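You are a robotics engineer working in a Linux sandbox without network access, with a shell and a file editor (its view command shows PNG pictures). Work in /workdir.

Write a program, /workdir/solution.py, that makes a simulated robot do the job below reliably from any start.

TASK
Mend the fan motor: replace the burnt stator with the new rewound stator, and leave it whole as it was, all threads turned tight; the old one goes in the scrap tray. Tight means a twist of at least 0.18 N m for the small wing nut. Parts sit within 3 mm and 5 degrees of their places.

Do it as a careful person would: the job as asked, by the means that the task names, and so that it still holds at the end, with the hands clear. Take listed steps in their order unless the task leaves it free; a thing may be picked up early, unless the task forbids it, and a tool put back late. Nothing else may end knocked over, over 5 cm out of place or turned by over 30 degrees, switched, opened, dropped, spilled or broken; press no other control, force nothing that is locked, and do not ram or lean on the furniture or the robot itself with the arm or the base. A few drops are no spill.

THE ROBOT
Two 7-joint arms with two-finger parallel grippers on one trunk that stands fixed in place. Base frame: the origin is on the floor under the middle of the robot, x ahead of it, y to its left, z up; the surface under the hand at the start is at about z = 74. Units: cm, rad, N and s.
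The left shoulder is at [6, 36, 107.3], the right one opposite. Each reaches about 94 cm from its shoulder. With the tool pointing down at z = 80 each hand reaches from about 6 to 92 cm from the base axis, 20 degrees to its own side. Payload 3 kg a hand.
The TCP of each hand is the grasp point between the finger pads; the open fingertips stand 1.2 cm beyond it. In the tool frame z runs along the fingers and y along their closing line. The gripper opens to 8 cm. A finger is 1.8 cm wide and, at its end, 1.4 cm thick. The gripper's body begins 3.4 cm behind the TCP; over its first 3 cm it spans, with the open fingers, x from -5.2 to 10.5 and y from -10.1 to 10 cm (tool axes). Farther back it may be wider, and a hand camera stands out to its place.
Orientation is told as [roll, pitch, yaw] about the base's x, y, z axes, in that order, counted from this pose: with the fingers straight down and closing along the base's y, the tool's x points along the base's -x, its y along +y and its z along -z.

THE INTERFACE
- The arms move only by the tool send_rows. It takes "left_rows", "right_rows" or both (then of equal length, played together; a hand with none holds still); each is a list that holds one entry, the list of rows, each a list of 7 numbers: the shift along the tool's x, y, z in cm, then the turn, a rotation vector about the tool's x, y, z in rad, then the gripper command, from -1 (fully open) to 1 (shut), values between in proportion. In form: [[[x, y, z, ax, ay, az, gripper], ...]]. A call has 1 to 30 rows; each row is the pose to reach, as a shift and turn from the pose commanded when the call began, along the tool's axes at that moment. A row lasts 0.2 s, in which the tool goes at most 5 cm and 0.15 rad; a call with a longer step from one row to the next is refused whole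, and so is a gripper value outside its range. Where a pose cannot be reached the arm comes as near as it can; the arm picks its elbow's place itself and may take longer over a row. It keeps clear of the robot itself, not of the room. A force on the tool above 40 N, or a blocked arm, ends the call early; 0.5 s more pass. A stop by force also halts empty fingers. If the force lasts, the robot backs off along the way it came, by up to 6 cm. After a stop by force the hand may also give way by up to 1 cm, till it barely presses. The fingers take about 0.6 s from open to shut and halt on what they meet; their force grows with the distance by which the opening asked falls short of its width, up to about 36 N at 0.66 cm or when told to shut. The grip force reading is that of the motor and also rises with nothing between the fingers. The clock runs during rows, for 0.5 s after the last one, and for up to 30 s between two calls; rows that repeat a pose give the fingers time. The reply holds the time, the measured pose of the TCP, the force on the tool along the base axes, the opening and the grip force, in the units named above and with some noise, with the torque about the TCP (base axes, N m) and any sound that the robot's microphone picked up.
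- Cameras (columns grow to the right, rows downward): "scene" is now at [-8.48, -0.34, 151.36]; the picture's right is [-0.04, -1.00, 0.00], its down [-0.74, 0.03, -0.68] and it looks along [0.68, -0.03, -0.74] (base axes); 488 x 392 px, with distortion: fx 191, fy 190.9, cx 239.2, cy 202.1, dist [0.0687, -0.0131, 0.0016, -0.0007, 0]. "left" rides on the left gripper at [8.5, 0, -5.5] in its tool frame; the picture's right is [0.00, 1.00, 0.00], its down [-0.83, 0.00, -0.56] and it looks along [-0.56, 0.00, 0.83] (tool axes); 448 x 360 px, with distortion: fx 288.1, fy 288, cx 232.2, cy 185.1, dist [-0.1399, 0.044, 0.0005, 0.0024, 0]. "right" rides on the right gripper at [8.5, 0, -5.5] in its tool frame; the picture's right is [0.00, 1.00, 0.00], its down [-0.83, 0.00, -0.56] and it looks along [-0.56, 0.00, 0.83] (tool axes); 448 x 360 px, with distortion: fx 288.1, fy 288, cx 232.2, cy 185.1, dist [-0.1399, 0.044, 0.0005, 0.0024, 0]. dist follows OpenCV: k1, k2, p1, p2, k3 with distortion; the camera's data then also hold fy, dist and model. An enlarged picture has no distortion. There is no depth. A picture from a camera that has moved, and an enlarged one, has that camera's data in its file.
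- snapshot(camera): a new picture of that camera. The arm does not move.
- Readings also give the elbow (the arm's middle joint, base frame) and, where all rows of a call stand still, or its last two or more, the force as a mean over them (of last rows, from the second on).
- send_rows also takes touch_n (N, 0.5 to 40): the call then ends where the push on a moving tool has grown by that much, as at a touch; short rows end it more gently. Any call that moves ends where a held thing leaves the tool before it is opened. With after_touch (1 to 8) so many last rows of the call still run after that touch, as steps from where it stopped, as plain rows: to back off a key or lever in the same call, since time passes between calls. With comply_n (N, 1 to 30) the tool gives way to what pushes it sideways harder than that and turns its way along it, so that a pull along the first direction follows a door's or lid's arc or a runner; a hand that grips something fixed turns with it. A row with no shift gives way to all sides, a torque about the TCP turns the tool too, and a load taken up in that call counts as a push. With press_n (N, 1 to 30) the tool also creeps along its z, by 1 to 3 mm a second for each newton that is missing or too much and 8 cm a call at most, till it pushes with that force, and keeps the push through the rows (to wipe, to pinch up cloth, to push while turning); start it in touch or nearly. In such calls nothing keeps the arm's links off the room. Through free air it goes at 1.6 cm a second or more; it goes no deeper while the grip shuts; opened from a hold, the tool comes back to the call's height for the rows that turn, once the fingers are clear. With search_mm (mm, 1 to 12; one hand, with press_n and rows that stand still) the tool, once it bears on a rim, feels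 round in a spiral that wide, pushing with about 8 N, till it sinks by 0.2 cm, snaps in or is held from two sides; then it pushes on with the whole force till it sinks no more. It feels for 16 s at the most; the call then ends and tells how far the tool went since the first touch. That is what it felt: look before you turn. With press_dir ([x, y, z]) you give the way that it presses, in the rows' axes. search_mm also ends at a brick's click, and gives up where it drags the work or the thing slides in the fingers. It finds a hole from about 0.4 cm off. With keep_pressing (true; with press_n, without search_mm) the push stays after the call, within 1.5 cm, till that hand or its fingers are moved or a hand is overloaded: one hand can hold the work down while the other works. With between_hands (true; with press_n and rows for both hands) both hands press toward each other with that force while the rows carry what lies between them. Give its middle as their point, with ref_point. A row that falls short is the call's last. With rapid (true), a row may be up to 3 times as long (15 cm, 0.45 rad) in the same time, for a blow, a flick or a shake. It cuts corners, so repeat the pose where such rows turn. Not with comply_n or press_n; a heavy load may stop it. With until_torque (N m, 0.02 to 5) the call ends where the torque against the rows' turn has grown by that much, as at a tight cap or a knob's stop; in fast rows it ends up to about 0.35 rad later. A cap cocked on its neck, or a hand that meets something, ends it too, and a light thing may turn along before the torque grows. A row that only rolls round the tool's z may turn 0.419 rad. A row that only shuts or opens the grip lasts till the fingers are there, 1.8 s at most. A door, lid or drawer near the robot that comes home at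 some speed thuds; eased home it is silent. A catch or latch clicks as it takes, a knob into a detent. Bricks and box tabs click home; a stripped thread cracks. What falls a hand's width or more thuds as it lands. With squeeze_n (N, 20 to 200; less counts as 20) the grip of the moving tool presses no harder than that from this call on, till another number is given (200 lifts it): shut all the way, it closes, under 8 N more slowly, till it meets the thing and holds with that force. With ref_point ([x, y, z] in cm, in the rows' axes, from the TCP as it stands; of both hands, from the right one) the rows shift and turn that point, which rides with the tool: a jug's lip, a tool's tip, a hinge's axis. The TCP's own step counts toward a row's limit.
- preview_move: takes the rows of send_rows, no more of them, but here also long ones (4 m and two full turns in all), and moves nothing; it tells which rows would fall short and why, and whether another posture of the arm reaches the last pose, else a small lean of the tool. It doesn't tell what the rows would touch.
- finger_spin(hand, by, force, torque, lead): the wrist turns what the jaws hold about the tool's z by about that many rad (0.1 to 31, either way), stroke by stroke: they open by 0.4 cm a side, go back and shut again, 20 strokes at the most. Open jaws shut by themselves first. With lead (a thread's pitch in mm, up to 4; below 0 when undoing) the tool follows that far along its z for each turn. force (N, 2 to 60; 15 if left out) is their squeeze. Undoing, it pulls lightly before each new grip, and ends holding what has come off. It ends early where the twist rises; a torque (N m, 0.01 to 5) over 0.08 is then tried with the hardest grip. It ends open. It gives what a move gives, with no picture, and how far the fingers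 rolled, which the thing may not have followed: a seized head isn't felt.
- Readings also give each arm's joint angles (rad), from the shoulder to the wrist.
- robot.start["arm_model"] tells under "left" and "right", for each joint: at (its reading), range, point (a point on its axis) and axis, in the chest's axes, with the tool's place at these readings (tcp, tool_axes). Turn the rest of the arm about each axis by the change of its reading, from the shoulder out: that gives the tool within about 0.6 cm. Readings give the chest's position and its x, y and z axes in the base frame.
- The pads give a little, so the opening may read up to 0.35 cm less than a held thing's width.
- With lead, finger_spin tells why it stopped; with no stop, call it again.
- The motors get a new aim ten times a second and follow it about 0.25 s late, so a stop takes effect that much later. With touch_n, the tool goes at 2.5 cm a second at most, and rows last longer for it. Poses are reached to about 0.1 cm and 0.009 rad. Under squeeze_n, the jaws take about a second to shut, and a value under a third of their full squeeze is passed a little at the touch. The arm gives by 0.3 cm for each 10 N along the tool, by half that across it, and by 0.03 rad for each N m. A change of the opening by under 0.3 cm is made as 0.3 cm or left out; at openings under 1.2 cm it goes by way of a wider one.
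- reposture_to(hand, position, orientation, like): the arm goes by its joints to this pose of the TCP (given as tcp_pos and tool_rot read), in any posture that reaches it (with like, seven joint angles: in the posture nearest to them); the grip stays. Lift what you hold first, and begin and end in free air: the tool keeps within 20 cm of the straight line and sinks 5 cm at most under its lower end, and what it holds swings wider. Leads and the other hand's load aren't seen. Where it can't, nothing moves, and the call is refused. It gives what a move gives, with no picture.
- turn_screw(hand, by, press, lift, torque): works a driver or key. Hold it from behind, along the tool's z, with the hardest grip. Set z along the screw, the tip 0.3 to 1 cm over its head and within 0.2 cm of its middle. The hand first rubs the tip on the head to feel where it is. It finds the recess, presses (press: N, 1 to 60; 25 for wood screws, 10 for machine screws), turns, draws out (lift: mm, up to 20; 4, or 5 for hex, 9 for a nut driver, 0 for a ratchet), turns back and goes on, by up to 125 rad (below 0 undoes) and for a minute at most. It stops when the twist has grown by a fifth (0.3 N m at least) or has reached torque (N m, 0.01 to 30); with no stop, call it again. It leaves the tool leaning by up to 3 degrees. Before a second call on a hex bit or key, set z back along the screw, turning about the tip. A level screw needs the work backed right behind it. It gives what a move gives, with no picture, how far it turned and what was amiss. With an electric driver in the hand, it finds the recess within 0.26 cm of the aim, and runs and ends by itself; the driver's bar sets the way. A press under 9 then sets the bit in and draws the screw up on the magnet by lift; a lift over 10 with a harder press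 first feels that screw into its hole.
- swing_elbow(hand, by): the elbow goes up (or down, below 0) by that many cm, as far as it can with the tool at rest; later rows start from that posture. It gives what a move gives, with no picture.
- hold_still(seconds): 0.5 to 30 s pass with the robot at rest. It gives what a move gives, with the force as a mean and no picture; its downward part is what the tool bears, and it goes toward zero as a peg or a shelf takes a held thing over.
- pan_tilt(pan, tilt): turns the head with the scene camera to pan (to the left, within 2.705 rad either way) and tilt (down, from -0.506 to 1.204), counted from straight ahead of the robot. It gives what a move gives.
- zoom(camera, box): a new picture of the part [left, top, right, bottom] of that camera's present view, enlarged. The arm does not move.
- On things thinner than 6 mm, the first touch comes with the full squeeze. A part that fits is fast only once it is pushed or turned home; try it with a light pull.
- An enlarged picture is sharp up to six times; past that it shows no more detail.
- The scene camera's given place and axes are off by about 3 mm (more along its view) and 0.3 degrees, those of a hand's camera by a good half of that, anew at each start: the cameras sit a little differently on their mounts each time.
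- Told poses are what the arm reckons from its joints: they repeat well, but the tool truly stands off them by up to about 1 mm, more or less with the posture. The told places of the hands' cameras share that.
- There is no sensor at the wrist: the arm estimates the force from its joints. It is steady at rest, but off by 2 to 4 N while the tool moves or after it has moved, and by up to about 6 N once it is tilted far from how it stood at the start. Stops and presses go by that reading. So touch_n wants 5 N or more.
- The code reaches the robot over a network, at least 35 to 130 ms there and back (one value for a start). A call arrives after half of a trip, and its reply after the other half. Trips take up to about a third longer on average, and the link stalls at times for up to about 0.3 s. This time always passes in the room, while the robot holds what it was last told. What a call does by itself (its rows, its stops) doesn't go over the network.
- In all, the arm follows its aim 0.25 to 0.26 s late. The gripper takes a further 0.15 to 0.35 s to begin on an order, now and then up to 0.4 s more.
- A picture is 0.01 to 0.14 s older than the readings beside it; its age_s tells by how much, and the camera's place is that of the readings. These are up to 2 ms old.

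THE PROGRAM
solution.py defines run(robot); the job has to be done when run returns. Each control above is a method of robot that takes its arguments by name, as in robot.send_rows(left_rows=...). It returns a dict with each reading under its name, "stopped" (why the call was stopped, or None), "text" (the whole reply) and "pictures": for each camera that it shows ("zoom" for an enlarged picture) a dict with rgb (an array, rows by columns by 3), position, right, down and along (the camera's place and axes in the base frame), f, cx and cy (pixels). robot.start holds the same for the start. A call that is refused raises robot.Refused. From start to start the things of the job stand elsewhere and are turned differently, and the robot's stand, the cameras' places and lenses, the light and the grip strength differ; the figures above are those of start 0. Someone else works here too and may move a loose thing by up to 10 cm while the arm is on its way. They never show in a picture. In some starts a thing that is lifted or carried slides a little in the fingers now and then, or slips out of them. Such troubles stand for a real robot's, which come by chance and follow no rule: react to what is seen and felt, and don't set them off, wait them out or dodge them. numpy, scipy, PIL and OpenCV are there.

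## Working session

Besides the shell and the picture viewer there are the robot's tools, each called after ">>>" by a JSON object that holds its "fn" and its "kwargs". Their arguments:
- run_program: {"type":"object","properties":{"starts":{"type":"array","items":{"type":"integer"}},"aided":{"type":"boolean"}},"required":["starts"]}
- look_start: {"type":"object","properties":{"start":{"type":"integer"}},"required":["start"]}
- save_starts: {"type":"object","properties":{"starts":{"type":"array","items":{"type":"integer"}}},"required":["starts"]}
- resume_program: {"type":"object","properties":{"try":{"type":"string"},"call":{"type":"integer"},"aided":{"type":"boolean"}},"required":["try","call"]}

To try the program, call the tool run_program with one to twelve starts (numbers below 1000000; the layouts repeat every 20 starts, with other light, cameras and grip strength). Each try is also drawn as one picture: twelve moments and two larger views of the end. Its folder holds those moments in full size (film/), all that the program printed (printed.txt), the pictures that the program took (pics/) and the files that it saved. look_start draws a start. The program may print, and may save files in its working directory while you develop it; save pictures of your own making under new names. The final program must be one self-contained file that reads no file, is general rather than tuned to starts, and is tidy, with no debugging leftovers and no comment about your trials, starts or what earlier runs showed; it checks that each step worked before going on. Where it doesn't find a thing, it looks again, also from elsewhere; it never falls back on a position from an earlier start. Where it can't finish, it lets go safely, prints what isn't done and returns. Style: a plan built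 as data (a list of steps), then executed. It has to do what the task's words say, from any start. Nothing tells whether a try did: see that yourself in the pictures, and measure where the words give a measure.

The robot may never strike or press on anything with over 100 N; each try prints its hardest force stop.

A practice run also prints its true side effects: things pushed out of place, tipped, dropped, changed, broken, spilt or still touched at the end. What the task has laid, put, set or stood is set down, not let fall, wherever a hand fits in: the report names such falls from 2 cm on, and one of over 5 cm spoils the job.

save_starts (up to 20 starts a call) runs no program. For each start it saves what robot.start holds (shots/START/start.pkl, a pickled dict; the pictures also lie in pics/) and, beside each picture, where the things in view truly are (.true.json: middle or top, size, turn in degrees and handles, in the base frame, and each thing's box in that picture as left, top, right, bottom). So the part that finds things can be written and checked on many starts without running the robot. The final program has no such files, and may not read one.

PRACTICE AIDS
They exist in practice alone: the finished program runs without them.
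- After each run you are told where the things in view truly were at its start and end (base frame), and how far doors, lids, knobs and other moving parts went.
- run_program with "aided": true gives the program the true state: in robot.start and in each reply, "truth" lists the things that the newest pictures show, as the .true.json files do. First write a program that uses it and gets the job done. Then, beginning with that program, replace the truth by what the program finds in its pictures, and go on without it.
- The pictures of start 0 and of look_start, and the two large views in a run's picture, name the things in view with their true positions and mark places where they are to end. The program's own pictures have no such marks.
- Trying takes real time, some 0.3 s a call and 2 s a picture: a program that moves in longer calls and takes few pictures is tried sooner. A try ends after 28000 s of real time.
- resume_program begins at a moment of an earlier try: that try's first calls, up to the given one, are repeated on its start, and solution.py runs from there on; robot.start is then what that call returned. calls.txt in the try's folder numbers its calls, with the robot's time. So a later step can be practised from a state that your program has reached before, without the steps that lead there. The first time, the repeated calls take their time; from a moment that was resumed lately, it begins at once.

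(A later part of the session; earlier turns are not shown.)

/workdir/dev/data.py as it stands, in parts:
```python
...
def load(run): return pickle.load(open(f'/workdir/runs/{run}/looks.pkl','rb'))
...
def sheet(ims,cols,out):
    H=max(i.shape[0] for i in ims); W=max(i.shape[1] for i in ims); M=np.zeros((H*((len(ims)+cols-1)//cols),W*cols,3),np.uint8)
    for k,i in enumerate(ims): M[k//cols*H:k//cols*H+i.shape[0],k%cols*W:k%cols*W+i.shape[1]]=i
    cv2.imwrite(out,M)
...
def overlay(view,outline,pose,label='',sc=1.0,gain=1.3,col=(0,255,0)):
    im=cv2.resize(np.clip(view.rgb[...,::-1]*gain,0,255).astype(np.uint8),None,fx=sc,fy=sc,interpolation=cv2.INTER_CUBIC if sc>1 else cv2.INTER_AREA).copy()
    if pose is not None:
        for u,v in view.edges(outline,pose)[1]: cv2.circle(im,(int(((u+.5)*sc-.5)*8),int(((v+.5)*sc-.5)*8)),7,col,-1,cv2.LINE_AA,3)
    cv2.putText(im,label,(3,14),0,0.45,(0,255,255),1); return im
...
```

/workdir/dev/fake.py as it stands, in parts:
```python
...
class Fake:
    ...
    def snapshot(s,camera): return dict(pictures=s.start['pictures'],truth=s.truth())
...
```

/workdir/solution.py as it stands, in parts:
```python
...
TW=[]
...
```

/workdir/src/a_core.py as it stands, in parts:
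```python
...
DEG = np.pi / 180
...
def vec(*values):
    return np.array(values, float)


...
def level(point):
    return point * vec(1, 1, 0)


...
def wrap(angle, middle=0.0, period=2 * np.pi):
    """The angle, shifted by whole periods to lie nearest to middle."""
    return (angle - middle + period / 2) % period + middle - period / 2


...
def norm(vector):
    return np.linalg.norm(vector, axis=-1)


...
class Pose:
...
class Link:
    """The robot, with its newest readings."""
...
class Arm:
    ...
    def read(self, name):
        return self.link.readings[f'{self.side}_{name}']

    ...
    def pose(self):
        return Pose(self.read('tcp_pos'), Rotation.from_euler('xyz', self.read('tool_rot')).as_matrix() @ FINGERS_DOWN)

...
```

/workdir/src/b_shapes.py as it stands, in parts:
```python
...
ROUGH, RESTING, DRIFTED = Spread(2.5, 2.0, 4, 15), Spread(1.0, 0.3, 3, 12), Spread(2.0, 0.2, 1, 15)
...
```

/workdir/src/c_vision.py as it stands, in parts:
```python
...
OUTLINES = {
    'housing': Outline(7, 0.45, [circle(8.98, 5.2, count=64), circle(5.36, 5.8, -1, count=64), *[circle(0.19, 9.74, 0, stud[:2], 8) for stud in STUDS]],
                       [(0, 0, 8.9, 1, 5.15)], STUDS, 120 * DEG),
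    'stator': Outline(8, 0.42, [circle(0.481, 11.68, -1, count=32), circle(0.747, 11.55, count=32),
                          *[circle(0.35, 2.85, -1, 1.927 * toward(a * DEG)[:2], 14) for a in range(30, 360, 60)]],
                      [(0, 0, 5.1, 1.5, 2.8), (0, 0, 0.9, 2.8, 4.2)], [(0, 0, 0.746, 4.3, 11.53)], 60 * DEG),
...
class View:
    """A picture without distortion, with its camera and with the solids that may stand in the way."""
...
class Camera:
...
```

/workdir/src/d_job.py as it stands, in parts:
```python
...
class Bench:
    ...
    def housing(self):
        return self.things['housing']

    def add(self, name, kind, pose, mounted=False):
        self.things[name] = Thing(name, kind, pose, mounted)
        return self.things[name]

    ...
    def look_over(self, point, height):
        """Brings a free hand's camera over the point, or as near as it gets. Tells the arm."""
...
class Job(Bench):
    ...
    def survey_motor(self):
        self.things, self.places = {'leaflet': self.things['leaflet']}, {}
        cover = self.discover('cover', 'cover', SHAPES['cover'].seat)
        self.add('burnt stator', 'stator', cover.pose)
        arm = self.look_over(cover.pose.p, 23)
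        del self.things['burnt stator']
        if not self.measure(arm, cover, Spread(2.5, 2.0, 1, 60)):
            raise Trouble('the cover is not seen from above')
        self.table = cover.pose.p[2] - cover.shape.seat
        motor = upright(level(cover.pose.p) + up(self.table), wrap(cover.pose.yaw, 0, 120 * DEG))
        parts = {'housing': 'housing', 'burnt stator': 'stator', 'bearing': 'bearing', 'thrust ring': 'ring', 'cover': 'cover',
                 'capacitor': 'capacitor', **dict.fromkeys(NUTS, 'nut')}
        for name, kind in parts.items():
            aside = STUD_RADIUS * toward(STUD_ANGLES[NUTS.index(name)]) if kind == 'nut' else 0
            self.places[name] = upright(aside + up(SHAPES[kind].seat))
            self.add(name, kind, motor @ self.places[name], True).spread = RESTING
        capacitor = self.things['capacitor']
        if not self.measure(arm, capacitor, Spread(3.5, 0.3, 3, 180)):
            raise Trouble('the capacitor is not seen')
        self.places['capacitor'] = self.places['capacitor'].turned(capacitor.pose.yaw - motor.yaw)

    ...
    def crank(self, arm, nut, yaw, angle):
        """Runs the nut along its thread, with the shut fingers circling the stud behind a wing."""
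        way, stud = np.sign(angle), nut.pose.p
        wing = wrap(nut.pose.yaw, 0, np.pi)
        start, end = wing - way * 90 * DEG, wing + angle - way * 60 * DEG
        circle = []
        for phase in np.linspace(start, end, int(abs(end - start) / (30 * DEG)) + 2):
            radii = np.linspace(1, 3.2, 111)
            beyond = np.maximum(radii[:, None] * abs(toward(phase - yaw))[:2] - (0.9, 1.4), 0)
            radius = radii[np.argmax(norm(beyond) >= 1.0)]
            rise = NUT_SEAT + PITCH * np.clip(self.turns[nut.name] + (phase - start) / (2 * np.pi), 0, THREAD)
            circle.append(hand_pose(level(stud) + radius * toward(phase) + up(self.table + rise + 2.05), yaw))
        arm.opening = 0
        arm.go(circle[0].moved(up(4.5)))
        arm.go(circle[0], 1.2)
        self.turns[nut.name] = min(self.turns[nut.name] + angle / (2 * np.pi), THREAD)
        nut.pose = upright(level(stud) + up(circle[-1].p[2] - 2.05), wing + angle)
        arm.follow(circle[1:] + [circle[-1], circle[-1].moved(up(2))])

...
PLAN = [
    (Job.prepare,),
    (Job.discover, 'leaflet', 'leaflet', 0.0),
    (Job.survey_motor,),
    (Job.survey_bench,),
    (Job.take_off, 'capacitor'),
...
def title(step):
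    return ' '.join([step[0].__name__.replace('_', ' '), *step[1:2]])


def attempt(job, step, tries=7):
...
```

```bash
cd /workdir && cat > src/x_check.py <<'EOF'


# ---- development only: logging, comparing with the truth, recording pictures
import pickle, builtins, time, traceback
STOP=None; INJECT={}; KEEP=True
NAMES={'housing':['motor housing'],'capacitor':['clip-on capacitor'],'cover':['top cover'],'ring':['thrust ring'],'bearing':['upper bearing'],'stator':['burnt stator','rewound stator'],'tray':['scrap tray'],'leaflet':['motor leaflet'],'nut':['small wing nut'],'stud':['motor housing']}
MID={'housing':(0,0,6.0),'stator':(0,0,5.85),'bearing':(0,0,.55),'ring':(0,0,.35),'cover':(0.93,0,2.5),'capacitor':(1.72,0,2.6),'nut':(0,0,.9),'tray':(0,0,1.5),'leaflet':(9.65,0,13.3),'stud':(0,0,0)}
LOOKS=[]; LAST={}; NC=[0]; SEEN={}
_LOG=open('log.txt','w')
np.set_printoptions(precision=2,suppress=True,linewidth=200)
def print(*a):
    builtins.print(*a,file=_LOG,flush=True)
    if not str(a[0]).startswith((' ','done')): builtins.print(' '.join(map(str,a))[:160])
_call=Link.call
def call(self,name,**k):
    NC[0]+=1; r=_call(self,name,**k); LAST['clock']=r.get('clock',LAST.get('clock'))
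    if name=='zoom':
        LAST['zoom']=r
        for t in r.get('truth',[]):
            if 'nut' in t['name']: continue
            o=SEEN.get(t['name']); SEEN[t['name']]=t
    if name=='preview_move' and 'every row' not in r['text']: print('      PREVIEW',r['text'][:150])
    if r.get('sound') or 'thud' in r['text'] or 'crack' in r['text']: print('      SOUND',r.get('clock'),[l for l in r['text'].splitlines() if 'sound' in l.lower()])
    return r
Link.call=call
_look=Camera.look
def look(self,points,others=()):
    v=_look(self,points,others); LAST['view']=v
    pic=dict(LAST['zoom']['pictures']['zoom'])
    pic['rgb']=cv2.imencode('.png',pic['rgb'])[1] if KEEP else None
    LOOKS.append(dict(cam=self.name,pic=pic,eye=v.pose.p,screens=[(p.p,p.R,s) for p,s in v.screens],truth=LAST['zoom'].get('truth'),clock=LAST['clock'],tag='look'))
    return v
Camera.look=look
_locate=locate
def locate(views,outline,guess,spread):
    r=_locate(views,outline,guess,spread); LAST['fit']=r; return r
_scan=scan
def scan(*a):
    r=_scan(*a); LAST['fit']=r; return r
def versus(kind,pose):
    T=[t for t in LAST['zoom'].get('truth') or [] if t['name'] in NAMES[kind]]
    if not T or kind=='stud': return ''
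    c=pose@vec(*MID[kind]); t=min(T,key=lambda t:norm(vec(*t['centre'])-c)); 
    if 'foot_top_z' in t: t=dict(t,centre=[*t['centre'][:2],(t['centre'][2]+np.mean(t['foot_top_z']))/2])
    yaw=(t['yaw']+(0 if kind in('nut','capacitor') else 90))*DEG
    dy=wrap(pose.yaw-yaw,0,OUTLINES[kind].period)/DEG if OUTLINES[kind].period and kind!='stator' else 0
    e=c-t['centre']
    return f" ERR {e} yaw {dy:.1f} truetilt {t['tilt']}"+(' BAD' if norm(e)>0.45 else '')
def logged(f,tag):
    def g(self,kind,*a):
        t0=time.process_time(); pose=f(self,kind,*a); score,raw=LAST['fit']; guess=a[0].p if tag=='measure' else a[0]
        LOOKS[-1].update(tag=tag,kind=kind,score=score,p=raw.p,R=raw.R,ok=bool(pose),args=[(x.p,x.R) if isinstance(x,Pose) else vars(x) if isinstance(x,Spread) else x for x in a[:-1]])
        q=pose or raw
        print(f"   #{len(LOOKS)-1} {LAST['clock']} {self.name[0]} {tag} {kind} {'ok' if pose else 'NONE'} {score:.2f} p={q.p} yaw {q.yaw/DEG:.0f} tilt {raw.tilt/DEG:.1f} d={q.p-guess} {time.process_time()-t0:.1f}s"+(f" w={self.arm.width}" if self.arm else '')+versus(kind,q))
        return pose
    return g
Camera.measure=logged(Camera.measure,'measure'); Camera.spot=logged(Camera.spot,'spot')
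_calibrate=Camera.calibrate
def calibrate(self):
    o=self.offset; _calibrate(self); print('   calibrate',self.name,f"{LAST['fit'][0]:.2f}",self.offset-o)
Camera.calibrate=calibrate
_send=Arm.send
def send(self,poses,**o):
    try: return _send(self,poses,**o)
    finally:
        r=self.link.readings
        if r['stopped'] or 'press_n' in o: print(f"      {r['clock']} {self.side[0]} {list(o.items())[:1]} p={self.pose.p} yaw={self.pose.yaw/DEG:.1f} F={self.force} w={self.width}",(r['stopped'] or '')[:90])
Arm.send=send
_wrench=Job.wrench; TW=[]
def twist(self):
    TW.append(f"{self.pose.yaw/DEG:.0f}:{self.read('ft_torque')[2]:.2f}"+(f"w{self.width}" if 0.6<self.width<4 else ''))
    return self.read('ft_torque')[2]
Arm.twist=property(twist)
def wrench(self,*a):
    try: return _wrench(self,*a)
    finally: print('   WRENCH',a[0],round(self.turns[a[0]],2),' '.join(TW)); TW.clear()
Job.wrench=wrench
_choose=Job.choose
def choose(self,thing,targets,ways):
    t0=time.process_time(); a,h,t=_choose(self,thing,targets,ways)
    print(f"   choose {thing.name} {a.side} yaw {(thing.pose@h).yaw/DEG:.0f} -> {t.p-level(self.housing.pose.p)} yaw {(t@h).yaw/DEG:.0f} {time.process_time()-t0:.1f}s")
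    return a,h,t
Job.choose=choose
_room=Job.first_with_room
def first_with_room(self,thing,options):
    a,p=_room(self,thing,options); print(f"   upright {thing.name} {a.side} p={p.p} yaw {p.yaw/DEG:.0f} z={p.R[:,2]}"); return a,p
Job.first_with_room=first_with_room
def state(job):
    return dict(things={n:(t.kind,t.pose.p,t.pose.R,t.mounted) for n,t in job.things.items()},places={n:(p.p,p.R) for n,p in job.places.items()},turns=dict(job.turns),table=job.table,
                room=job.room,offsets=[job.eyes[a].offset for a in job.arms],opening=[a.opening for a in job.arms],calls=NC[0])
STATE=None; STEPS=None
def run(robot):
    STATES={}; begin=0
    if STATE: robot.start['pictures']={h:robot.snapshot(camera=h)['pictures'][h] for h in('left','right','scene')}
    job=Job(robot); LAST['job']=job
    if STATE:
        begin=STATE['step']; job.places={n:Pose(*v) for n,v in STATE['places'].items()}
        for n,(k,p,R,m) in STATE['things'].items(): job.add(n,k,Pose(p,R),m).spread=RESTING
        job.turns,job.table,job.room=STATE['turns'],STATE['table'],STATE['room']
        for a,o,off in zip(job.arms,STATE['opening'],STATE['offsets']): a.opening=o; job.eyes[a].offset=off
    try:
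        for number,step in list(enumerate(STEPS or PLAN))[0 if STEPS else begin:STOP]:
            STATES[number]=dict(state(job),step=number)
            if not attempt(job,step): attempt(job,(Job.stand_down,),2); print('Not done: '+title(step)); break
            print(f"done: {number} {title(step)} t={job.link.readings['clock']} calls={NC[0]}")
            if step[0] is Job.survey_bench: print('   table',job.table,{n:(t.pose.p,round(t.pose.yaw/DEG)) for n,t in job.things.items() if not t.mounted})
        else: STATES[number+1]=dict(state(job),step=number+1)
    except Exception: print('ABORT',traceback.format_exc()[-150:]); print(' ',traceback.format_exc())
    finally: pickle.dump(LOOKS,open('looks.pkl','wb')); pickle.dump(STATES,open('states.pkl','wb'))
EOF
python - <<'EOF'
import re
s=open('/workdir/src/d_job.py').read()
s=s.replace("""        self.add('burnt stator', 'stator', cover.pose)
        arm = self.look_over(cover.pose.p, 23)
        del self.things['burnt stator']
""","""        arm = self.look_over(cover.pose.p, 23)
""")
s=s.replace("""        circle = []
""","""        path = []
""").replace("circle.append(","path.append(").replace("circle[0]","path[0]").replace("circle[-1]","path[-1]").replace("circle[1:]","path[1:]")
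open('/workdir/src/d_job.py','w').write(s)
EOF
cat > dev/build.sh <<'EOF'
#!/bin/sh
# build.sh final | check ['python line' ...]
cd /workdir
{ cat src/a_core.py; echo; echo; cat src/b_shapes.py; echo; echo; cat src/c_vision.py; echo; echo; cat src/d_job.py; } > solution.py
if [ "$1" = check ]; then cat src/x_check.py >> solution.py; shift; for l in "$@"; do echo "$l" >> solution.py; done; fi
python -m py_compile solution.py; python -m pyflakes solution.py 2>/dev/null | head
EOF
tail -c 200 src/a_core.py | od -c | tail -3; dev/build.sh check 'STOP=5'; cat dev/data.py; cat dev/lg.sh; cat dev/resume.py; cat dev/fake.py | head -60
```

```text
0000260   _   d   i   r   =   d   o   w   n   ,       *   *   o   p   t
0000300   i   o   n   s   )  \n  \n  \n
0000310
"""recorded looks with true poses"""
import sys,pickle,numpy as np,cv2,os
sys.path.insert(0,'/workdir')
_src=''.join(open(f'/workdir/src/{n}.py').read() for n in ('a_core','b_shapes','c_vision') if os.path.exists(f'/workdir/src/{n}.py'))
exec(compile(_src,'src','exec'))
NAMES={'housing':'motor housing','capacitor':'clip-on capacitor','cover':'top cover','thrust ring':'thrust ring','bearing':'upper bearing','burnt stator':'burnt stator','rewound stator':'rewound stator','tray':'scrap tray','block':'stator rest block','leaflet':'motor leaflet'}
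RUNS=[f'028_start{s}' for s in (20,21,22,23,24,25,26,27,29,31,32,33)]+['026_start8','026_start10']
def load(run): return pickle.load(open(f'/workdir/runs/{run}/looks.pkl','rb'))
def true_pose(truth,name,kind,near):
    c=[t for t in truth if t['name']==NAMES.get(name,'small wing nut')]
    if not c: return None,None
    t=min(c,key=lambda t:norm(vec(*t['centre'])-near.p))
    p=vec(*t['centre']); yaw=(t['yaw']+90)*DEG
    h={'housing':6.0,'stator':5.85,'bearing':.55,'ring':.35,'cover':2.5,'capacitor':2.6,'nut':.9,'tray':1.5,'block':1.3,'leaflet':13.3}[kind]
    p[2]=(p[2]+np.mean(t['foot_top_z']))/2-h
    if kind=='cover': p-=0.93*toward(yaw)
    if kind=='capacitor': yaw-=np.pi/2; p-=1.72*toward(yaw)
    if kind=='nut': yaw=wrap(yaw-np.pi/2,near.yaw,np.pi)
    if kind=='leaflet': p-=9.65*toward(yaw)
    return upright(p,yaw),t
def truth_of(l,name=None):
    name=name or l['name']; k,p,R,m=l['things'][name]
    return true_pose(l['truth'],name,k,Pose(p,R))
def proj(pic,P):
    Q=P-pic['position']; z=Q@pic['along']
    return np.stack([pic['cx']+pic['f']*(Q@pic['right'])/z,pic['cy']+pic['f']*(Q@pic['down'])/z],-1)
def rect(pic,O,U,V,ur,vr,size=480,step=0.5,gain=1.0):
    """the picture laid on the plane O+u*U+v*V, with a grid"""
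    k=size/(ur[1]-ur[0]); u=np.arange(size)/k+ur[0]; v=vr[1]-np.arange(int((vr[1]-vr[0])*k))/k
    uv=proj(pic,O+u[None,:,None]*U+v[:,None,None]*V).astype(np.float32)
    im=cv2.remap(np.ascontiguousarray(pic['rgb'][...,::-1]),uv[...,0],uv[...,1],cv2.INTER_CUBIC); im=np.clip(im*float(gain),0,255).astype(np.uint8)
    for a in np.arange(np.ceil(ur[0]/step),ur[1]/step)*step:
        cv2.putText(im,f'{a:g}',(int((a-ur[0])*k)-6,im.shape[0]-3),0,0.33,(0,255,255))
        for b in np.arange(np.ceil(vr[0]/step),vr[1]/step)*step:
            cv2.drawMarker(im,(int((a-ur[0])*k),int((vr[1]-b)*k)),(0,255,255),cv2.MARKER_CROSS,3); cv2.putText(im,f'{b:g}',(0,int((vr[1]-b)*k)+4),0,0.33,(0,255,255))
    return im
def sheet(ims,cols,out):
    H=max(i.shape[0] for i in ims); W=max(i.shape[1] for i in ims); M=np.zeros((H*((len(ims)+cols-1)//cols),W*cols,3),np.uint8)
    for k,i in enumerate(ims): M[k//cols*H:k//cols*H+i.shape[0],k%cols*W:k%cols*W+i.shape[1]]=i
    cv2.imwrite(out,M)
def screens_of(l,name):
    S=[(Pose(l['p'],l['R']),finger_solids(l['width']))]
    for n,(k,p,R,m) in l['things'].items():
        if n!=name and k in OUTLINES and len(OUTLINES[k].solids): S.append((Pose(p,R),OUTLINES[k].solids))
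    return S
def overlay(view,outline,pose,label='',sc=1.0,gain=1.3,col=(0,255,0)):
    im=cv2.resize(np.clip(view.rgb[...,::-1]*gain,0,255).astype(np.uint8),None,fx=sc,fy=sc,interpolation=cv2.INTER_CUBIC if sc>1 else cv2.INTER_AREA).copy()
    if pose is not None:
        for u,v in view.edges(outline,pose)[1]: cv2.circle(im,(int(((u+.5)*sc-.5)*8),int(((v+.5)*sc-.5)*8)),7,col,-1,cv2.LINE_AA,3)
    cv2.putText(im,label,(3,14),0,0.45,(0,255,255),1); return im
def calibrated(L):
    """offset of each hand's camera from its TCP, in the camera's axes"""
    out={}
    for k in (0,2):
        T=Pose(L[k]['p'],L[k]['R']); V=[View(L[k+j]['pic']) for j in (0,1)]
        V[1].pose=V[0].pose
        O=OUTLINES['fingers']; S=Spread(0.5,0.4,0.01,0)
        s,Q=locate(V[:1],O,T,Spread(0.5,0.01,0.01,0)); ray=Q@vec(.9,-4.8,-.5)-V[0].pose.p; m=Matcher(V[1],O,T.p,0.3)
        s,Q=max(((m.slide(Q.moved(ray*k),1)[0],Q.moved(ray*k)) for k in np.arange(-.07,.07,.004)),key=first)
        Q=fine_fit(V,O,Q,T,S); s=m.slide(Q,0)[0]
        out[L[k]['hand']]=(V[0].pose.R.T@(V[0].pose.p-Q.p),s,V,Q)
    return out
def view_of(l,cal,name=None):
    v=View(l['pic'],screens_of(l,name or l['name'])); v.pose=Pose(l['p']+v.pose.R@cal[l['hand']][0],v.pose.R); return v

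def undistorted(pic):
    K=np.array([[pic['f'],0,pic['cx']],[0,pic['fy'],pic['cy']],[0,0,1]]); N=K.copy(); N[1,1]=pic['f']
    return dict(pic,rgb=cv2.undistort(pic['rgb'],K,np.array(pic['dist']),None,N),dist=None)
#!/bin/sh
# lg.sh run from-pattern lines [width]
grep -v PREVIEW /workdir/runs/$1/log.txt | sed -e 's/  */ /g' -e 's/stopped in row/row/' -e 's/ hand): the force on the tool/)/' -e 's/changed by as much.*/touch/' -e 's/passed its limit at \([0-9]* N\).*/LIMIT \1/' -e "s/\[('\([a-z_]*\)', \([0-9.]*\))\]/\1=\2/" | awk -v p="$2" '$0~p{q=1} q' | head -$3 | cut -c1-${4:-140}
"""resume.py run step: append that run's job state to solution.py"""
import sys,pickle,base64
S=pickle.load(open(f'/workdir/runs/{sys.argv[1]}/states.pkl','rb'))[int(sys.argv[2])]
open('/workdir/solution.py','a').write(f"\nimport base64\nSTATE=pickle.loads(base64.b64decode({base64.b64encode(pickle.dumps(S))!r}))\n")
print('call',S['calls'])
"""kinematic stand-in for the robot, to shake out logic errors offline"""
import sys,pickle,numpy as np,json,glob,os
sys.path.insert(0,'/workdir')
from scipy.spatial.transform import Rotation as Rot
import solution as S
from solution import Pose,vec,up,level,norm,DEG,toward,upright,wrap
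H={'housing':6.0,'stator':5.85,'bearing':.55,'ring':.35,'cover':2.5,'capacitor':2.6,'nut':.9,'tray':1.5,'block':1.3,'leaflet':13.3}
class Fake:
    class Refused(Exception): pass
    def __init__(s,n):
        s.start=pickle.load(open(f'/workdir/shots/{n}/start.pkl','rb')); s.t=0
        T={}
        for f in glob.glob(f'/workdir/shots/{n}/pics/*.true.json'):
            d=json.load(open(f))
            for t in (d if isinstance(d,list) else d.get('things',d.get('truth'))): T[t['name']]=t
        C=vec(*T['motor housing']['centre'][:2],74); s.C=C; s.o=[]
        def add(n,k,p): s.o.append(dict(name=n,kind=k,pose=p))
        add('motor housing','housing',upright(C)); add('burnt stator','stator',upright(C+up(3))); add('upper bearing','bearing',upright(C+up(7.2))); add('thrust ring','ring',upright(C+up(8.3))); add('top cover','cover',upright(C+up(5.2))); add('clip-on capacitor','capacitor',upright(C+up(10.2),240*DEG))
        for a in S.STUD_ANGLES: add('small wing nut','nut',upright(C+8*toward(a)+up(8.5),90*DEG))
        for n,k in (('rewound stator','stator'),('stator rest block','block'),('scrap tray','tray')):
            t=T[n]; add(n,k,upright(vec(*t['centre'][:2],t['foot_top_z'][0]),(t['yaw']+90)*DEG))
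        t=T.get('motor leaflet',dict(centre=C+vec(26,0,0),yaw=-90)); y=(t['yaw']+90)*DEG; add('motor leaflet','leaflet',upright(vec(*t['centre'][:2],74)-9.65*toward(y),y))
        s.a={h:dict(pose=Pose(s.start[h+'_tcp_pos'],Rot.from_euler('xyz',s.start[h+'_tool_rot']).as_matrix()@S.FINGERS_DOWN),w=8.0,held=None,tq=0) for h in('left','right')}
        s.start['truth']=s.truth(); s.calls=0
    def truth(s):
        out=[]
        for o in s.o:
            P=o['pose']; c=P.p+up(H[o['kind']]); y=P.yaw
            if o['kind']=='cover': c=c+0.93*toward(y)
            if o['kind']=='capacitor': c=c+1.72*toward(y); y+=np.pi/2
            if o['kind']=='nut': y+=np.pi/2
            if o['kind']=='leaflet': c=c+9.65*toward(y)
            out.append(dict(name=o['name'],centre=list(c),yaw=y/DEG-90,tilt=round(P.tilt/DEG),foot_top_z=[c[2]-1,c[2]+1]))
        return out
    def reply(s,stop=None):
        r=dict(clock=round(s.t,1),stopped=stop,text='')
        for h,a in s.a.items():
            r.update({h+'_tcp_pos':list(a['pose'].p),h+'_tool_rot':list(Rot.from_matrix(a['pose'].R@S.FINGERS_DOWN).as_euler('xyz')),h+'_grip_width':a['w'],h+'_wrist_force':[0,0,0],h+'_ft_torque':[0,0,a['tq']]})
        return r
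    def hold_still(s,seconds): s.t+=seconds; return s.reply()
    def preview_move(s,**k): return dict(text='every row is in reach')
    def zoom(s,camera,box): return dict(pictures=dict(zoom=None),truth=s.truth())
    def snapshot(s,camera): return dict(pictures=s.start['pictures'],truth=s.truth())
    def floor(s,o):
        P=o['pose']; r=norm(level(P.p-s.C))
        if r<1: return 74+S.SHAPES[o['kind']].seat
        if abs(r-8)<0.5 and o['kind']=='nut': return 83.1
        return 74
    def send_rows(s,left_rows=None,right_rows=None,**k):
        h='left' if left_rows else 'right'; rows=(left_rows or right_rows)[0]; a=s.a[h]; P0=a['pose']; last=Pose(); s.calls+=1; s.t+=0.5
        assert 1<=len(rows)<=30
        for r in rows:
            q=Pose(r[:3],S.spin(r[3:6])); far,bent=last.gap(q); last=q; s.t+=0.2
            if far>5 or bent>0.15: raise s.Refused(f'step {far} {bent}')
            old=a['pose']; P=a['pose']=P0@q; want=4*(1-r[6])
            if a['held'] and want>a['w']: a['held']=None; a['tq']=0
            if not a['held']:
                if want<a['w'] and want==0:
                    for o in s.o:
                        sh=S.SHAPES[o['kind']]
```

>>> {"fn": "run_program", "kwargs": {"starts": [20,21,22,23,24,25], "aided": true}}

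```text
start 20: the program ran to its end; ended at 55 s after 45 calls; force stops 0; side effects: none; picture: runs/029_start20/film.png
truly, at the start (base frame, cm): rewound stator middle [66.0, 24.3, 81.7], turned -101.0 degrees; top cover middle [49.4, -5.0, 81.7], turned -90.0 degrees; clip-on capacitor middle [47.6, -6.5, 86.8], turned -120.0 degrees; small wing nut middle [56.5, -5.0, 83.4], turned -90.0 degrees; small wing nut middle [44.5, 1.9, 83.4], turned -90.0 degrees; small wing nut middle [44.5, -11.9, 83.4], turned -90.0 degrees; burnt stator middle [48.5, -5.0, 82.8], turned -90.0 degrees; scrap top [53.5, -37.0, 74.4], turned -90.0 degrees; stator rest block middle [66.0, 24.3, 75.3], turned -101.0 degrees; motor housing middle [48.5, -5.0, 80.0], turned -90.0 degrees; motor leaflet middle [75.1, -11.4, 87.3], turned -85.0 degrees; scrap tray middle [53.5, -37.0, 75.5], turned -90.0 degrees
truly, at the end (base frame, cm): rewound stator middle [66.0, 24.3, 81.7], turned -101.0 degrees; top cover middle [49.4, -5.0, 81.7], turned -90.0 degrees; clip-on capacitor middle [36.3, 8.5, 76.6], turned -60.0 degrees; small wing nut middle [56.5, -5.0, 83.4], turned -90.0 degrees; burnt stator middle [48.5, -5.0, 82.8], turned -90.0 degrees; scrap top [53.5, -37.0, 74.4], turned -90.0 degrees; motor housing middle [48.5, -5.0, 80.0], turned -90.0 degrees; scrap tray middle [53.5, -37.0, 75.5], turned -90.0 degrees; stator rest block middle [66.0, 24.3, 75.3], turned -101.0 degrees; motor leaflet middle [75.1, -11.4, 87.3], turned -85.0 degrees

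start 21: the program ran to its end; ended at 49 s after 45 calls; force stops 0; side effects: none; picture: runs/029_start21/film.png
truly, at the start (base frame, cm): rewound stator middle [40.8, 31.5, 79.8], turned -179.0 degrees; top cover middle [49.4, 10.0, 81.7], turned -90.0 degrees; clip-on capacitor middle [47.6, 8.5, 86.8], turned -120.0 degrees; small wing nut middle [56.5, 10.0, 83.4], turned -90.0 degrees; small wing nut middle [44.5, 16.9, 83.4], turned -90.0 degrees; small wing nut middle [44.5, 3.1, 83.4], turned -90.0 degrees; burnt stator middle [48.5, 10.0, 82.8], turned -90.0 degrees; scrap top [53.5, -22.0, 74.4], turned -90.0 degrees; scrap tray middle [53.5, -22.0, 75.5], turned -90.0 degrees; motor leaflet middle [79.1, 0.7, 87.3], turned -99.0 degrees; stator rest block middle [53.5, 40.0, 75.3], turned -90.0 degrees; motor housing middle [48.5, 10.0, 80.0], turned -90.0 degrees
truly, at the end (base frame, cm): rewound stator middle [40.8, 31.5, 79.8], turned -179.0 degrees; top cover middle [49.4, 10.0, 81.7], turned -90.0 degrees; clip-on capacitor middle [34.3, 21.0, 76.6], turned -61.0 degrees; small wing nut middle [56.5, 10.0, 83.4], turned -90.0 degrees; small wing nut middle [44.5, 16.9, 83.4], turned -90.0 degrees; small wing nut middle [44.5, 3.1, 83.4], turned -90.0 degrees; burnt stator middle [48.5, 10.0, 82.8], turned -90.0 degrees; scrap top [53.5, -22.0, 74.4], turned -90.0 degrees; motor housing middle [48.5, 10.0, 80.0], turned -90.0 degrees; stator rest block middle [53.5, 40.0, 75.3], turned -90.0 degrees; scrap tray middle [53.5, -22.0, 75.5], turned -90.0 degrees

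start 22: the program ran to its end; ended at 50 s after 45 calls; force stops 0; side effects: none; picture: runs/029_start22/film.png
truly, at the start (base frame, cm): rewound stator middle [46.8, 30.9, 81.7], turned -105.0 degrees; top cover middle [54.5, 5.0, 81.7], turned -90.0 degrees; clip-on capacitor middle [52.6, 3.5, 86.8], turned -120.0 degrees; small wing nut middle [61.5, 5.0, 83.4], turned -90.0 degrees; small wing nut middle [49.5, 11.9, 83.4], turned -90.0 degrees; burnt stator middle [53.5, 5.0, 82.8], turned -90.0 degrees; scrap top [58.5, -27.0, 74.4], turned -90.0 degrees; stator rest block middle [46.8, 30.9, 75.3], turned -105.0 degrees; scrap tray middle [58.5, -27.0, 75.5], turned -90.0 degrees; motor housing middle [53.5, 5.0, 80.0], turned -90.0 degrees; motor leaflet middle [82.8, 8.6, 87.3], turned -95.0 degrees
truly, at the end (base frame, cm): rewound stator middle [46.8, 30.9, 81.7], turned -105.0 degrees; top cover middle [54.5, 5.0, 81.7], turned -90.0 degrees; clip-on capacitor middle [39.3, 16.0, 76.6], turned -59.0 degrees; small wing nut middle [61.5, 5.0, 83.4], turned -90.0 degrees; small wing nut middle [49.5, 11.9, 83.4], turned -90.0 degrees; burnt stator middle [53.5, 5.0, 82.8], turned -90.0 degrees; scrap top [58.5, -27.0, 74.4], turned -90.0 degrees; motor housing middle [53.5, 5.0, 80.0], turned -90.0 degrees; stator rest block middle [46.8, 30.9, 75.3], turned -105.0 degrees; scrap tray middle [58.5, -27.0, 75.5], turned -90.0 degrees; motor leaflet middle [82.8, 8.6, 87.3], turned -95.0 degrees

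start 23: the program ran to its end; ended at 53 s after 43 calls; force stops 0; side effects: none; picture: runs/029_start23/film.png
truly, at the start (base frame, cm): rewound stator middle [61.0, 21.8, 81.7], turned -83.0 degrees; top cover middle [59.4, -5.0, 81.7], turned -90.0 degrees; clip-on capacitor middle [57.6, -6.5, 86.8], turned -120.0 degrees; small wing nut middle [66.5, -5.0, 83.4], turned -90.0 degrees; small wing nut middle [54.5, 1.9, 83.4], turned -90.0 degrees; small wing nut middle [54.5, -11.9, 83.4], turned -90.0 degrees; burnt stator middle [58.5, -5.0, 82.8], turned -90.0 degrees; scrap top [63.5, -37.0, 74.4], turned -90.0 degrees; stator rest block middle [61.0, 21.8, 75.3], turned -83.0 degrees; motor housing middle [58.5, -5.0, 80.0], turned -90.0 degrees; scrap tray middle [63.5, -37.0, 75.5], turned -90.0 degrees
truly, at the end (base frame, cm): rewound stator middle [61.0, 21.8, 81.7], turned -83.0 degrees; top cover middle [59.4, -5.0, 81.7], turned -90.0 degrees; clip-on capacitor middle [44.4, 6.1, 76.6], turned -60.0 degrees; small wing nut middle [66.5, -5.0, 83.4], turned -90.0 degrees; small wing nut middle [54.5, 1.9, 83.4], turned -90.0 degrees; small wing nut middle [54.5, -11.9, 83.4], turned -90.0 degrees; burnt stator middle [58.5, -5.0, 82.8], turned -90.0 degrees; scrap top [63.5, -37.0, 74.4], turned -90.0 degrees; motor housing middle [58.5, -5.0, 80.0], turned -90.0 degrees; stator rest block middle [61.0, 21.8, 75.3], turned -83.0 degrees; scrap tray middle [63.5, -37.0, 75.5], turned -90.0 degrees

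start 24: the program ran to its end; ended at 54 s after 45 calls; force stops 0; side effects: none; picture: runs/029_start24/film.png
truly, at the start (base frame, cm): rewound stator middle [78.7, 34.1, 81.7], turned -83.0 degrees; top cover middle [64.5, 5.0, 81.7], turned -90.0 degrees; clip-on capacitor middle [62.6, 3.5, 86.8], turned -120.0 degrees; small wing nut middle [71.5, 5.0, 83.4], turned -90.0 degrees; small wing nut middle [59.5, 11.9, 83.4], turned -90.0 degrees; small wing nut middle [59.5, -1.9, 83.4], turned -90.0 degrees; burnt stator middle [63.5, 5.0, 82.8], turned -90.0 degrees; scrap top [68.5, -27.0, 74.4], turned -90.0 degrees; scrap tray middle [68.5, -27.0, 75.5], turned -90.0 degrees; motor housing middle [63.5, 5.0, 80.0], turned -90.0 degrees; stator rest block middle [78.7, 34.1, 75.3], turned -83.0 degrees; motor leaflet middle [91.1, -4.5, 87.3], turned -89.0 degrees
truly, at the end (base frame, cm): rewound stator middle [78.7, 34.1, 81.7], turned -83.0 degrees; top cover middle [64.5, 5.0, 81.7], turned -90.0 degrees; clip-on capacitor middle [51.3, 18.6, 76.6], turned -59.0 degrees; small wing nut middle [71.5, 5.0, 83.4], turned -90.0 degrees; small wing nut middle [59.5, 11.9, 83.4], turned -90.0 degrees; small wing nut middle [59.5, -1.9, 83.4], turned -90.0 degrees; burnt stator middle [63.5, 5.0, 82.8], turned -90.0 degrees; scrap top [68.5, -27.0, 74.4], turned -90.0 degrees; motor housing middle [63.5, 5.0, 80.0], turned -90.0 degrees; stator rest block middle [78.7, 34.1, 75.3], turned -83.0 degrees; scrap tray middle [68.5, -27.0, 75.5], turned -90.0 degrees; motor leaflet middle [91.1, -4.5, 87.3], turned -89.0 degrees

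start 25: the program ran to its end; ended at 54 s after 46 calls; force stops 0; side effects: none; picture: runs/029_start25/film.png
truly, at the start (base frame, cm): rewound stator middle [65.4, 18.7, 81.7], turned -115.0 degrees; top cover middle [59.4, -5.0, 81.7], turned -90.0 degrees; clip-on capacitor middle [57.6, -6.5, 86.8], turned -120.0 degrees; small wing nut middle [66.5, -5.0, 83.4], turned -90.0 degrees; small wing nut middle [54.5, 1.9, 83.4], turned -90.0 degrees; small wing nut middle [54.5, -11.9, 83.4], turned -90.0 degrees; burnt stator middle [58.5, -5.0, 82.8], turned -90.0 degrees; scrap top [63.5, -37.0, 74.4], turned -90.0 degrees; stator rest block middle [65.4, 18.7, 75.3], turned -115.0 degrees; scrap tray middle [63.5, -37.0, 75.5], turned -90.0 degrees; motor housing middle [58.5, -5.0, 80.0], turned -90.0 degrees; motor leaflet middle [89.0, -1.2, 87.3], turned -102.0 degrees
truly, at the end (base frame, cm): rewound stator middle [65.4, 18.7, 81.7], turned -115.0 degrees; top cover middle [59.4, -5.0, 81.7], turned -90.0 degrees; clip-on capacitor middle [44.4, 6.0, 76.6], turned -58.0 degrees; small wing nut middle [66.5, -5.0, 83.4], turned -90.0 degrees; small wing nut middle [54.5, 1.9, 83.4], turned -90.0 degrees; small wing nut middle [54.5, -11.9, 83.4], turned -90.0 degrees; burnt stator middle [58.5, -5.0, 82.8], turned -90.0 degrees; scrap top [63.5, -37.0, 74.4], turned -90.0 degrees; motor housing middle [58.5, -5.0, 80.0], turned -90.0 degrees; stator rest block middle [65.4, 18.7, 75.3], turned -115.0 degrees; scrap tray middle [63.5, -37.0, 75.5], turned -90.0 degrees; motor leaflet middle [89.0, -1.2, 87.3], turned -102.0 degrees
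```

```bash
cd /workdir && cat runs/029_start20/log.txt | cut -c1-230; cat runs/029_start21/log.txt | cut -c1-230; for s in 22 23 24 25; do grep -E 'BAD|NONE|table' runs/029_start$s/log.txt | cut -c1-330; done
```

```text
   calibrate left 0.79 [-0.12 -0.15  0.03]
   calibrate right 0.79 [-0.02 -0.09  0.05]
done: 0 prepare t=8.4 calls=6
   #3 8.4 s spot leaflet NONE 0.46 p=[38.66 11.56 73.07] yaw -173 tilt 0.4 d=[-14.54  16.17  -0.93] 0.3s
   #4 8.4 s spot leaflet ok 0.90 p=[ 66.34 -11.71  75.22] yaw 7 tilt 2.3 d=[-13.65  -8.71   1.22] 0.4s
done: 1 discover leaflet t=8.4 calls=9
   #6 8.4 s spot cover ok 0.48 p=[49.37 -4.56 79.31] yaw 120 tilt 0.7 d=[ 0.71 -0.19  0.11] 0.5s ERR [-0.53  1.25  0.1 ] yaw 0.3 truetilt 0 BAD
   #7 15.0 r measure cover ok 0.57 p=[48.44 -4.96 79.16] yaw 0 tilt 0.1 d=[-0.93 -0.4  -0.04] 0.9s w=8.0 ERR [-0.02  0.04 -0.04] yaw 0.2 truetilt 0
   #8 15.0 r measure capacitor ok 0.72 p=[48.45 -5.05 84.41] yaw -120 tilt 1.2 d=[ 0.   -0.09  0.25] 1.2s w=8.0 ERR [-0.01 -0.04  0.24] yaw 0.1 truetilt 2
done: 2 survey motor t=15.0 calls=15
   #10 21.3 s spot stator ok 0.42 p=[55.06 26.7  82.  ] yaw -121 tilt 123.4 d=[-6.81  4.41  7.04] 1.1s ERR [-6.94 -0.39 -2.89] yaw 0.0 truetilt 0 BAD
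   #12 21.3 s spot tray NONE 0.40 p=[81.93 19.5  75.51] yaw 97 tilt 0.3 d=[11.12 -5.9   1.55] 0.2s ERR [28.43 56.5   1.51] yaw -82.8 truetilt 0 BAD
   #13 21.3 s spot tray ok 0.77 p=[ 54.73 -36.64  74.14] yaw 0 tilt 0.3 d=[-1.68  1.15  0.17] 0.2s ERR [1.23 0.36 0.14] yaw 0.2 truetilt 0 BAD
done: 3 survey bench t=21.3 calls=22
   table 73.96439687805707 {'leaflet': (array([ 66.34, -11.71,  74.  ]), 7), 'rewound stator': (array([55.06, 26.7 , 74.96]), -121), 'block': (array([55.06, 26.7 , 73.96]), 0), 'tray': (array([ 54.73, -36.64,  73.96]), 0), 'lump 0
   choose capacitor left yaw -120 -> [-13.    15.    73.96] yaw -60 0.1s
   #15 31.0 l measure capacitor ok 0.79 p=[48.46 -4.95 84.19] yaw -120 tilt 0.5 d=[ 0.01  0.1  -0.22] 0.1s w=4.6 ERR [0.01 0.06 0.01] yaw 0.2 truetilt 2
   #16 42.6 l measure capacitor ok 0.60 p=[48.51 -4.98 89.5 ] yaw -121 tilt 3.7 d=[ 0.02 -0.08 -0.04] 0.2s w=2.68 ERR [ 0.03  0.04 -0.  ] yaw 0.3 truetilt 2
   choose capacitor left yaw -120 -> [-13.    15.    73.96] yaw -60 0.1s
   #17 48.7 l measure capacitor ok 0.68 p=[35.52 10.01 75.4 ] yaw -61 tilt 3.7 d=[ 0.01 -0.01 -0.01] 0.2s w=2.68 ERR [ 0.06 -0.09 -0.  ] yaw -0.6 truetilt 2
      51.8 l [('touch_n', 6)] p=[36.93  7.4  77.41] yaw=-59.1 F=[0.3 2.2 2.4] w=2.68 stopped in row 6 (left hand): the force on the tool changed by as much as was asked; the c
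   #18 54.6 l measure capacitor ok 0.81 p=[35.52 10.02 73.96] yaw -61 tilt 1.2 d=[ 0.03  0.01 -0.07] 0.1s w=4.56 ERR [ 0.06  0.02 -0.02] yaw -0.7 truetilt 0
done: 4 take off capacitor t=54.6 calls=45
   calibrate left 0.79 [ 0.12 -0.07 -0.  ]
   calibrate right 0.79 [ 0.08 -0.05 -0.03]
done: 0 prepare t=8.1 calls=6
   #3 8.1 s spot leaflet NONE 0.53 p=[41.27 -5.49 73.82] yaw -177 tilt 0.8 d=[ -9.92 -15.69  -0.18] 0.3s
   #4 8.1 s spot leaflet NONE 0.48 p=[42.36 -3.92 72.51] yaw 180 tilt 0.7 d=[-11.63  19.08  -1.49] 0.3s
   #5 8.1 s spot leaflet ok 0.88 p=[69.48  2.3  74.59] yaw -11 tilt 2.5 d=[-10.91  10.9    0.59] 0.3s
done: 1 discover leaflet t=8.1 calls=10
   #7 8.1 s spot cover ok 0.49 p=[48.3   9.77 79.01] yaw -0 tilt 0.5 d=[ 1.14  0.17 -0.19] 0.6s ERR [-0.18 -0.21 -0.19] yaw -0.1 truetilt 0
   #8 14.1 l measure cover ok 0.57 p=[48.53  9.87 79.22] yaw -0 tilt 0.3 d=[0.22 0.1  0.02] 0.8s w=8.0 ERR [ 0.05 -0.12  0.02] yaw -0.1 truetilt 0
   #9 14.1 l measure capacitor ok 0.62 p=[48.78  9.58 84.07] yaw -127 tilt 2.9 d=[ 0.25 -0.29 -0.15] 1.2s w=8.0 ERR [ 0.13 -0.29 -0.1 ] yaw -7.2 truetilt 2
done: 2 survey motor t=14.1 calls=16
   #11 19.9 s spot stator ok 0.48 p=[ 42.21 -15.49  80.  ] yaw -176 tilt 109.4 d=[-4.65  0.09  4.98] 0.8s ERR [ -4.94 -30.84  -4.77] yaw 0.0 truetilt 0 BAD
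   #13 19.9 s spot tray ok 0.79 p=[ 53.23 -22.26  73.88] yaw 0 tilt 0.6 d=[-4.38  3.15 -0.14] 0.2s ERR [-0.27 -0.26 -0.12] yaw 0.1 truetilt 0
done: 3 survey bench t=19.9 calls=22
   table 74.02006606801889 {'leaflet': (array([69.48,  2.3 , 74.  ]), -11), 'rewound stator': (array([ 42.21, -15.49,  75.02]), -176), 'block': (array([ 42.21, -15.49,  74.02]), 0), 'tray': (array([ 53.23, -22.26,  74.02]), 0), 'l
   choose capacitor left yaw -127 -> [-15.    12.5   74.02] yaw -67 0.1s
   #15 27.2 l measure capacitor ok 0.75 p=[48.52  9.95 84.24] yaw -120 tilt 1.0 d=[-0.26  0.37  0.17] 0.1s w=4.6 ERR [ 0.06 -0.04  0.07] yaw -0.0 truetilt 2
   #16 38.3 l measure capacitor ok 0.63 p=[48.44  9.91 89.45] yaw -121 tilt 4.5 d=[-0.05 -0.05 -0.07] 0.2s w=2.67 ERR [-0.05 -0.06  0.03] yaw -0.2 truetilt 2
   choose capacitor left yaw -120 -> [-15.    12.5   74.02] yaw -60 0.1s
   #17 43.6 l measure capacitor ok 0.63 p=[33.49 22.39 75.54] yaw -62 tilt 4.6 d=[ 0.02  0.   -0.01] 0.3s w=2.67 ERR [ 0.01 -0.12  0.02] yaw -0.7 truetilt 2
      46.8 l [('touch_n', 6)] p=[34.94 19.71 77.46] yaw=-59.4 F=[-0.4 -1.5 -1.2] w=2.67 stopped in row 7 (left hand): the force on the tool changed by as much as was asked; the c
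   #18 49.3 l measure capacitor ok 0.80 p=[33.48 22.44 74.02] yaw -61 tilt 0.9 d=[-0.03  0.13 -0.04] 0.1s w=4.58 ERR [ 0.01 -0.06  0.04] yaw -0.2 truetilt 0
done: 4 take off capacitor t=49.3 calls=45
   #3 8.5 s spot leaflet NONE 0.40 p=[28.47 -2.32 74.61] yaw 0 tilt 0.6 d=[-28.33  -7.71   0.61] 0.3s
   #4 8.5 s spot leaflet NONE 0.46 p=[ 79.72 -33.76  72.34] yaw 176 tilt 2.8 d=[20.92 -5.96 -1.66] 0.3s
   #7 8.5 s spot cover ok 0.54 p=[52.92  4.89 79.29] yaw 0 tilt 0.1 d=[ 0.52 -0.2   0.09] 0.6s ERR [-0.66 -0.11  0.09] yaw 0.1 truetilt 0 BAD
   #11 21.6 s spot stator ok 0.50 p=[ 46.47 -20.62  80.17] yaw 178 tilt 110.3 d=[-5.14  0.1   5.13] 0.9s ERR [ -5.42 -30.86  -4.69] yaw 0.0 truetilt 0 BAD
   table 74.04065775393993 {'leaflet': (array([72.43,  9.63, 74.  ]), -7), 'rewound stator': (array([ 46.47, -20.62,  75.04]), 178), 'block': (array([ 46.47, -20.62,  74.04]), 0), 'tray': (array([ 58.12, -27.14,  74.04]), 0), 'lump 0': (array([47.6 , 32.2 , 74.04]), 0), 'lump 1': (array([78.8 , 59.  , 74.04]), 0), 'lump 2': (arr
   #3 8.1 s spot leaflet NONE 0.35 p=[ 51.79 -16.34  73.51] yaw 179 tilt 0.8 d=[-10.2  -10.55  -0.49] 0.3s
   #4 8.1 s spot leaflet NONE 0.38 p=[83.63 36.87 72.39] yaw -176 tilt 3.2 d=[18.84 14.27 -1.61] 0.3s
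   #7 8.1 s spot cover ok 0.49 p=[58.33 -5.59 79.25] yaw 120 tilt 0.5 d=[ 0.56 -0.16  0.05] 0.6s ERR [-1.55  0.24  0.04] yaw -0.1 truetilt 0 BAD
   #11 22.2 s spot stator ok 0.80 p=[61.37 21.37 75.11] yaw 7 tilt 0.6 d=[3.81 3.4  0.14] 1.2s ERR [ 0.42 -0.39 -0.71] yaw 0.0 truetilt 0 BAD
   #13 22.2 s spot tray ok 0.78 p=[ 62.22 -37.01  72.72] yaw -0 tilt 0.5 d=[-2.98  1.59 -1.25] 0.2s ERR [-1.28 -0.01 -1.28] yaw -0.1 truetilt 0 BAD
   table 73.9720828787835 {'leaflet': (array([80.86, -6.06, 74.  ]), 6), 'rewound stator': (array([61.37, 21.37, 74.97]), 7), 'block': (array([61.37, 21.37, 73.97]), 0), 'tray': (array([ 62.22, -37.01,  73.97]), 0), 'lump 0': (array([ 79.6 , -62.6 ,  73.97]), 0), 'lump 1': (array([ 85.2 , -64.2 ,  73.97]), 0), 'lump 2': (array([
   #3 7.9 s spot leaflet NONE 0.40 p=[76.37 -5.87 75.72] yaw 13 tilt 1.1 d=[  8.77 -11.27   1.72] 0.3s
   #4 7.9 s spot leaflet NONE 0.39 p=[ 58.26 -33.12  75.07] yaw 176 tilt 0.4 d=[-12.54  -5.72   1.07] 0.3s
   #7 7.9 s spot cover ok 0.47 p=[63.6   5.03 78.97] yaw 120 tilt 0.3 d=[ 1.42 -0.01 -0.23] 0.6s ERR [-1.35  0.83 -0.22] yaw -0.5 truetilt 0 BAD
   #11 22.2 s spot stator ok 0.51 p=[ 55.95 -20.85  80.83] yaw -157 tilt 114.5 d=[-6.73  0.28  5.83] 1.0s ERR [ -5.52 -30.77  -4.43] yaw 0.0 truetilt 0 BAD
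   #13 22.2 s spot tray ok 0.74 p=[ 69.04 -26.95  73.75] yaw 180 tilt 0.5 d=[ 6.24  4.05 -0.24] 0.2s ERR [ 0.54  0.05 -0.25] yaw -0.0 truetilt 0 BAD
   table 73.99126586342426 {'leaflet': (array([81.8, -5. , 74. ]), 4), 'rewound stator': (array([ 55.95, -20.85,  74.99]), -157), 'block': (array([ 55.95, -20.85,  73.99]), 0), 'tray': (array([ 69.04, -26.95,  73.99]), 0), 'lump 0': (array([79.6 , 61.  , 73.99]), 0), 'lump 1': (array([82.4 , 35.4 , 73.99]), 0), 'lump 2': (array(
   #3 8.6 s spot leaflet NONE 0.34 p=[ 50.19 -16.84  73.91] yaw 180 tilt 1.0 d=[-11.81 -11.84  -0.09] 0.4s
   #4 8.6 s spot leaflet NONE 0.35 p=[81.81 17.   72.4 ] yaw 174 tilt 0.6 d=[15.01 -2.   -1.6 ] 0.3s
   #7 8.6 s spot cover ok 0.49 p=[58.05 -5.06 78.83] yaw 0 tilt 0.6 d=[ 1.13 -0.32 -0.37] 0.5s ERR [-0.4  -0.05 -0.38] yaw 0.1 truetilt 0 BAD
   #11 22.3 s spot stator NONE 0.42 p=[58.5  10.63 81.  ] yaw -1 tilt 117.1 d=[ 0.18 -6.14  6.01] 0.9s ERR [-5.51 -3.05 -3.34] yaw 0.0 truetilt 0 BAD
   #12 22.3 s spot stator ok 0.81 p=[65.23 18.73 74.91] yaw 35 tilt 0.7 d=[-0.59 -0.01 -0.08] 1.0s ERR [-0.1   0.04 -0.92] yaw 0.0 truetilt 0 BAD
   #14 22.3 s spot tray ok 0.74 p=[ 61.27 -35.95  73.02] yaw 1 tilt 2.4 d=[-2.74  1.86 -0.97] 0.3s ERR [-2.23  1.05 -0.98] yaw 0.7 truetilt 0 BAD
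   table 73.98733780441837 {'leaflet': (array([79.07,  1.13, 74.  ]), -14), 'rewound stator': (array([65.23, 18.73, 74.99]), -25), 'block': (array([65.23, 18.73, 73.99]), 0), 'tray': (array([ 61.27, -35.95,  73.99]), 1), 'lump 0': (array([ 80.4 , -60.2 ,  73.99]), 0), 'lump 1': (array([ 86.  , -61.8 ,  73.99]), 0), 'lump 2': (ar
```

```bash
cd /workdir && cat > dev/lk.py <<'EOF'
"""lk.py run idx... : draw recorded looks with their fits"""
import sys
exec(open('/workdir/dev/data.py').read())
def getview(l):
    pic=dict(l['pic'],rgb=cv2.imdecode(l['pic']['rgb'],1))
    v=View(pic,[(Pose(p,R),s) for p,R,s in l['screens']]); v.pose.p=l['eye']; return v
if __name__=='__main__':
    ims=[]; run=None
    for a in sys.argv[1:]:
        if 'start' in a: run=a; L=load(run); continue
        l=L[int(a)]; v=getview(l)
        ims.append(overlay(v,OUTLINES.get(l.get('kind')),Pose(l['p'],l['R']) if 'kind' in l else None,f"{run[4:]} {a} {l.get('kind','')} {l.get('score',0):.2f}",sc=float(os.environ.get('SC',1)),gain=1.0,col=(0,255,0) if l.get('ok') else (0,0,255)))
    sheet(ims,int(os.environ.get('COLS',3)),'/tmp/lk.png')
EOF
python dev/lk.py 029_start20 9 10 7 029_start21 10 11 9 029_start25 12 14 10
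```

```text
(no output)
```

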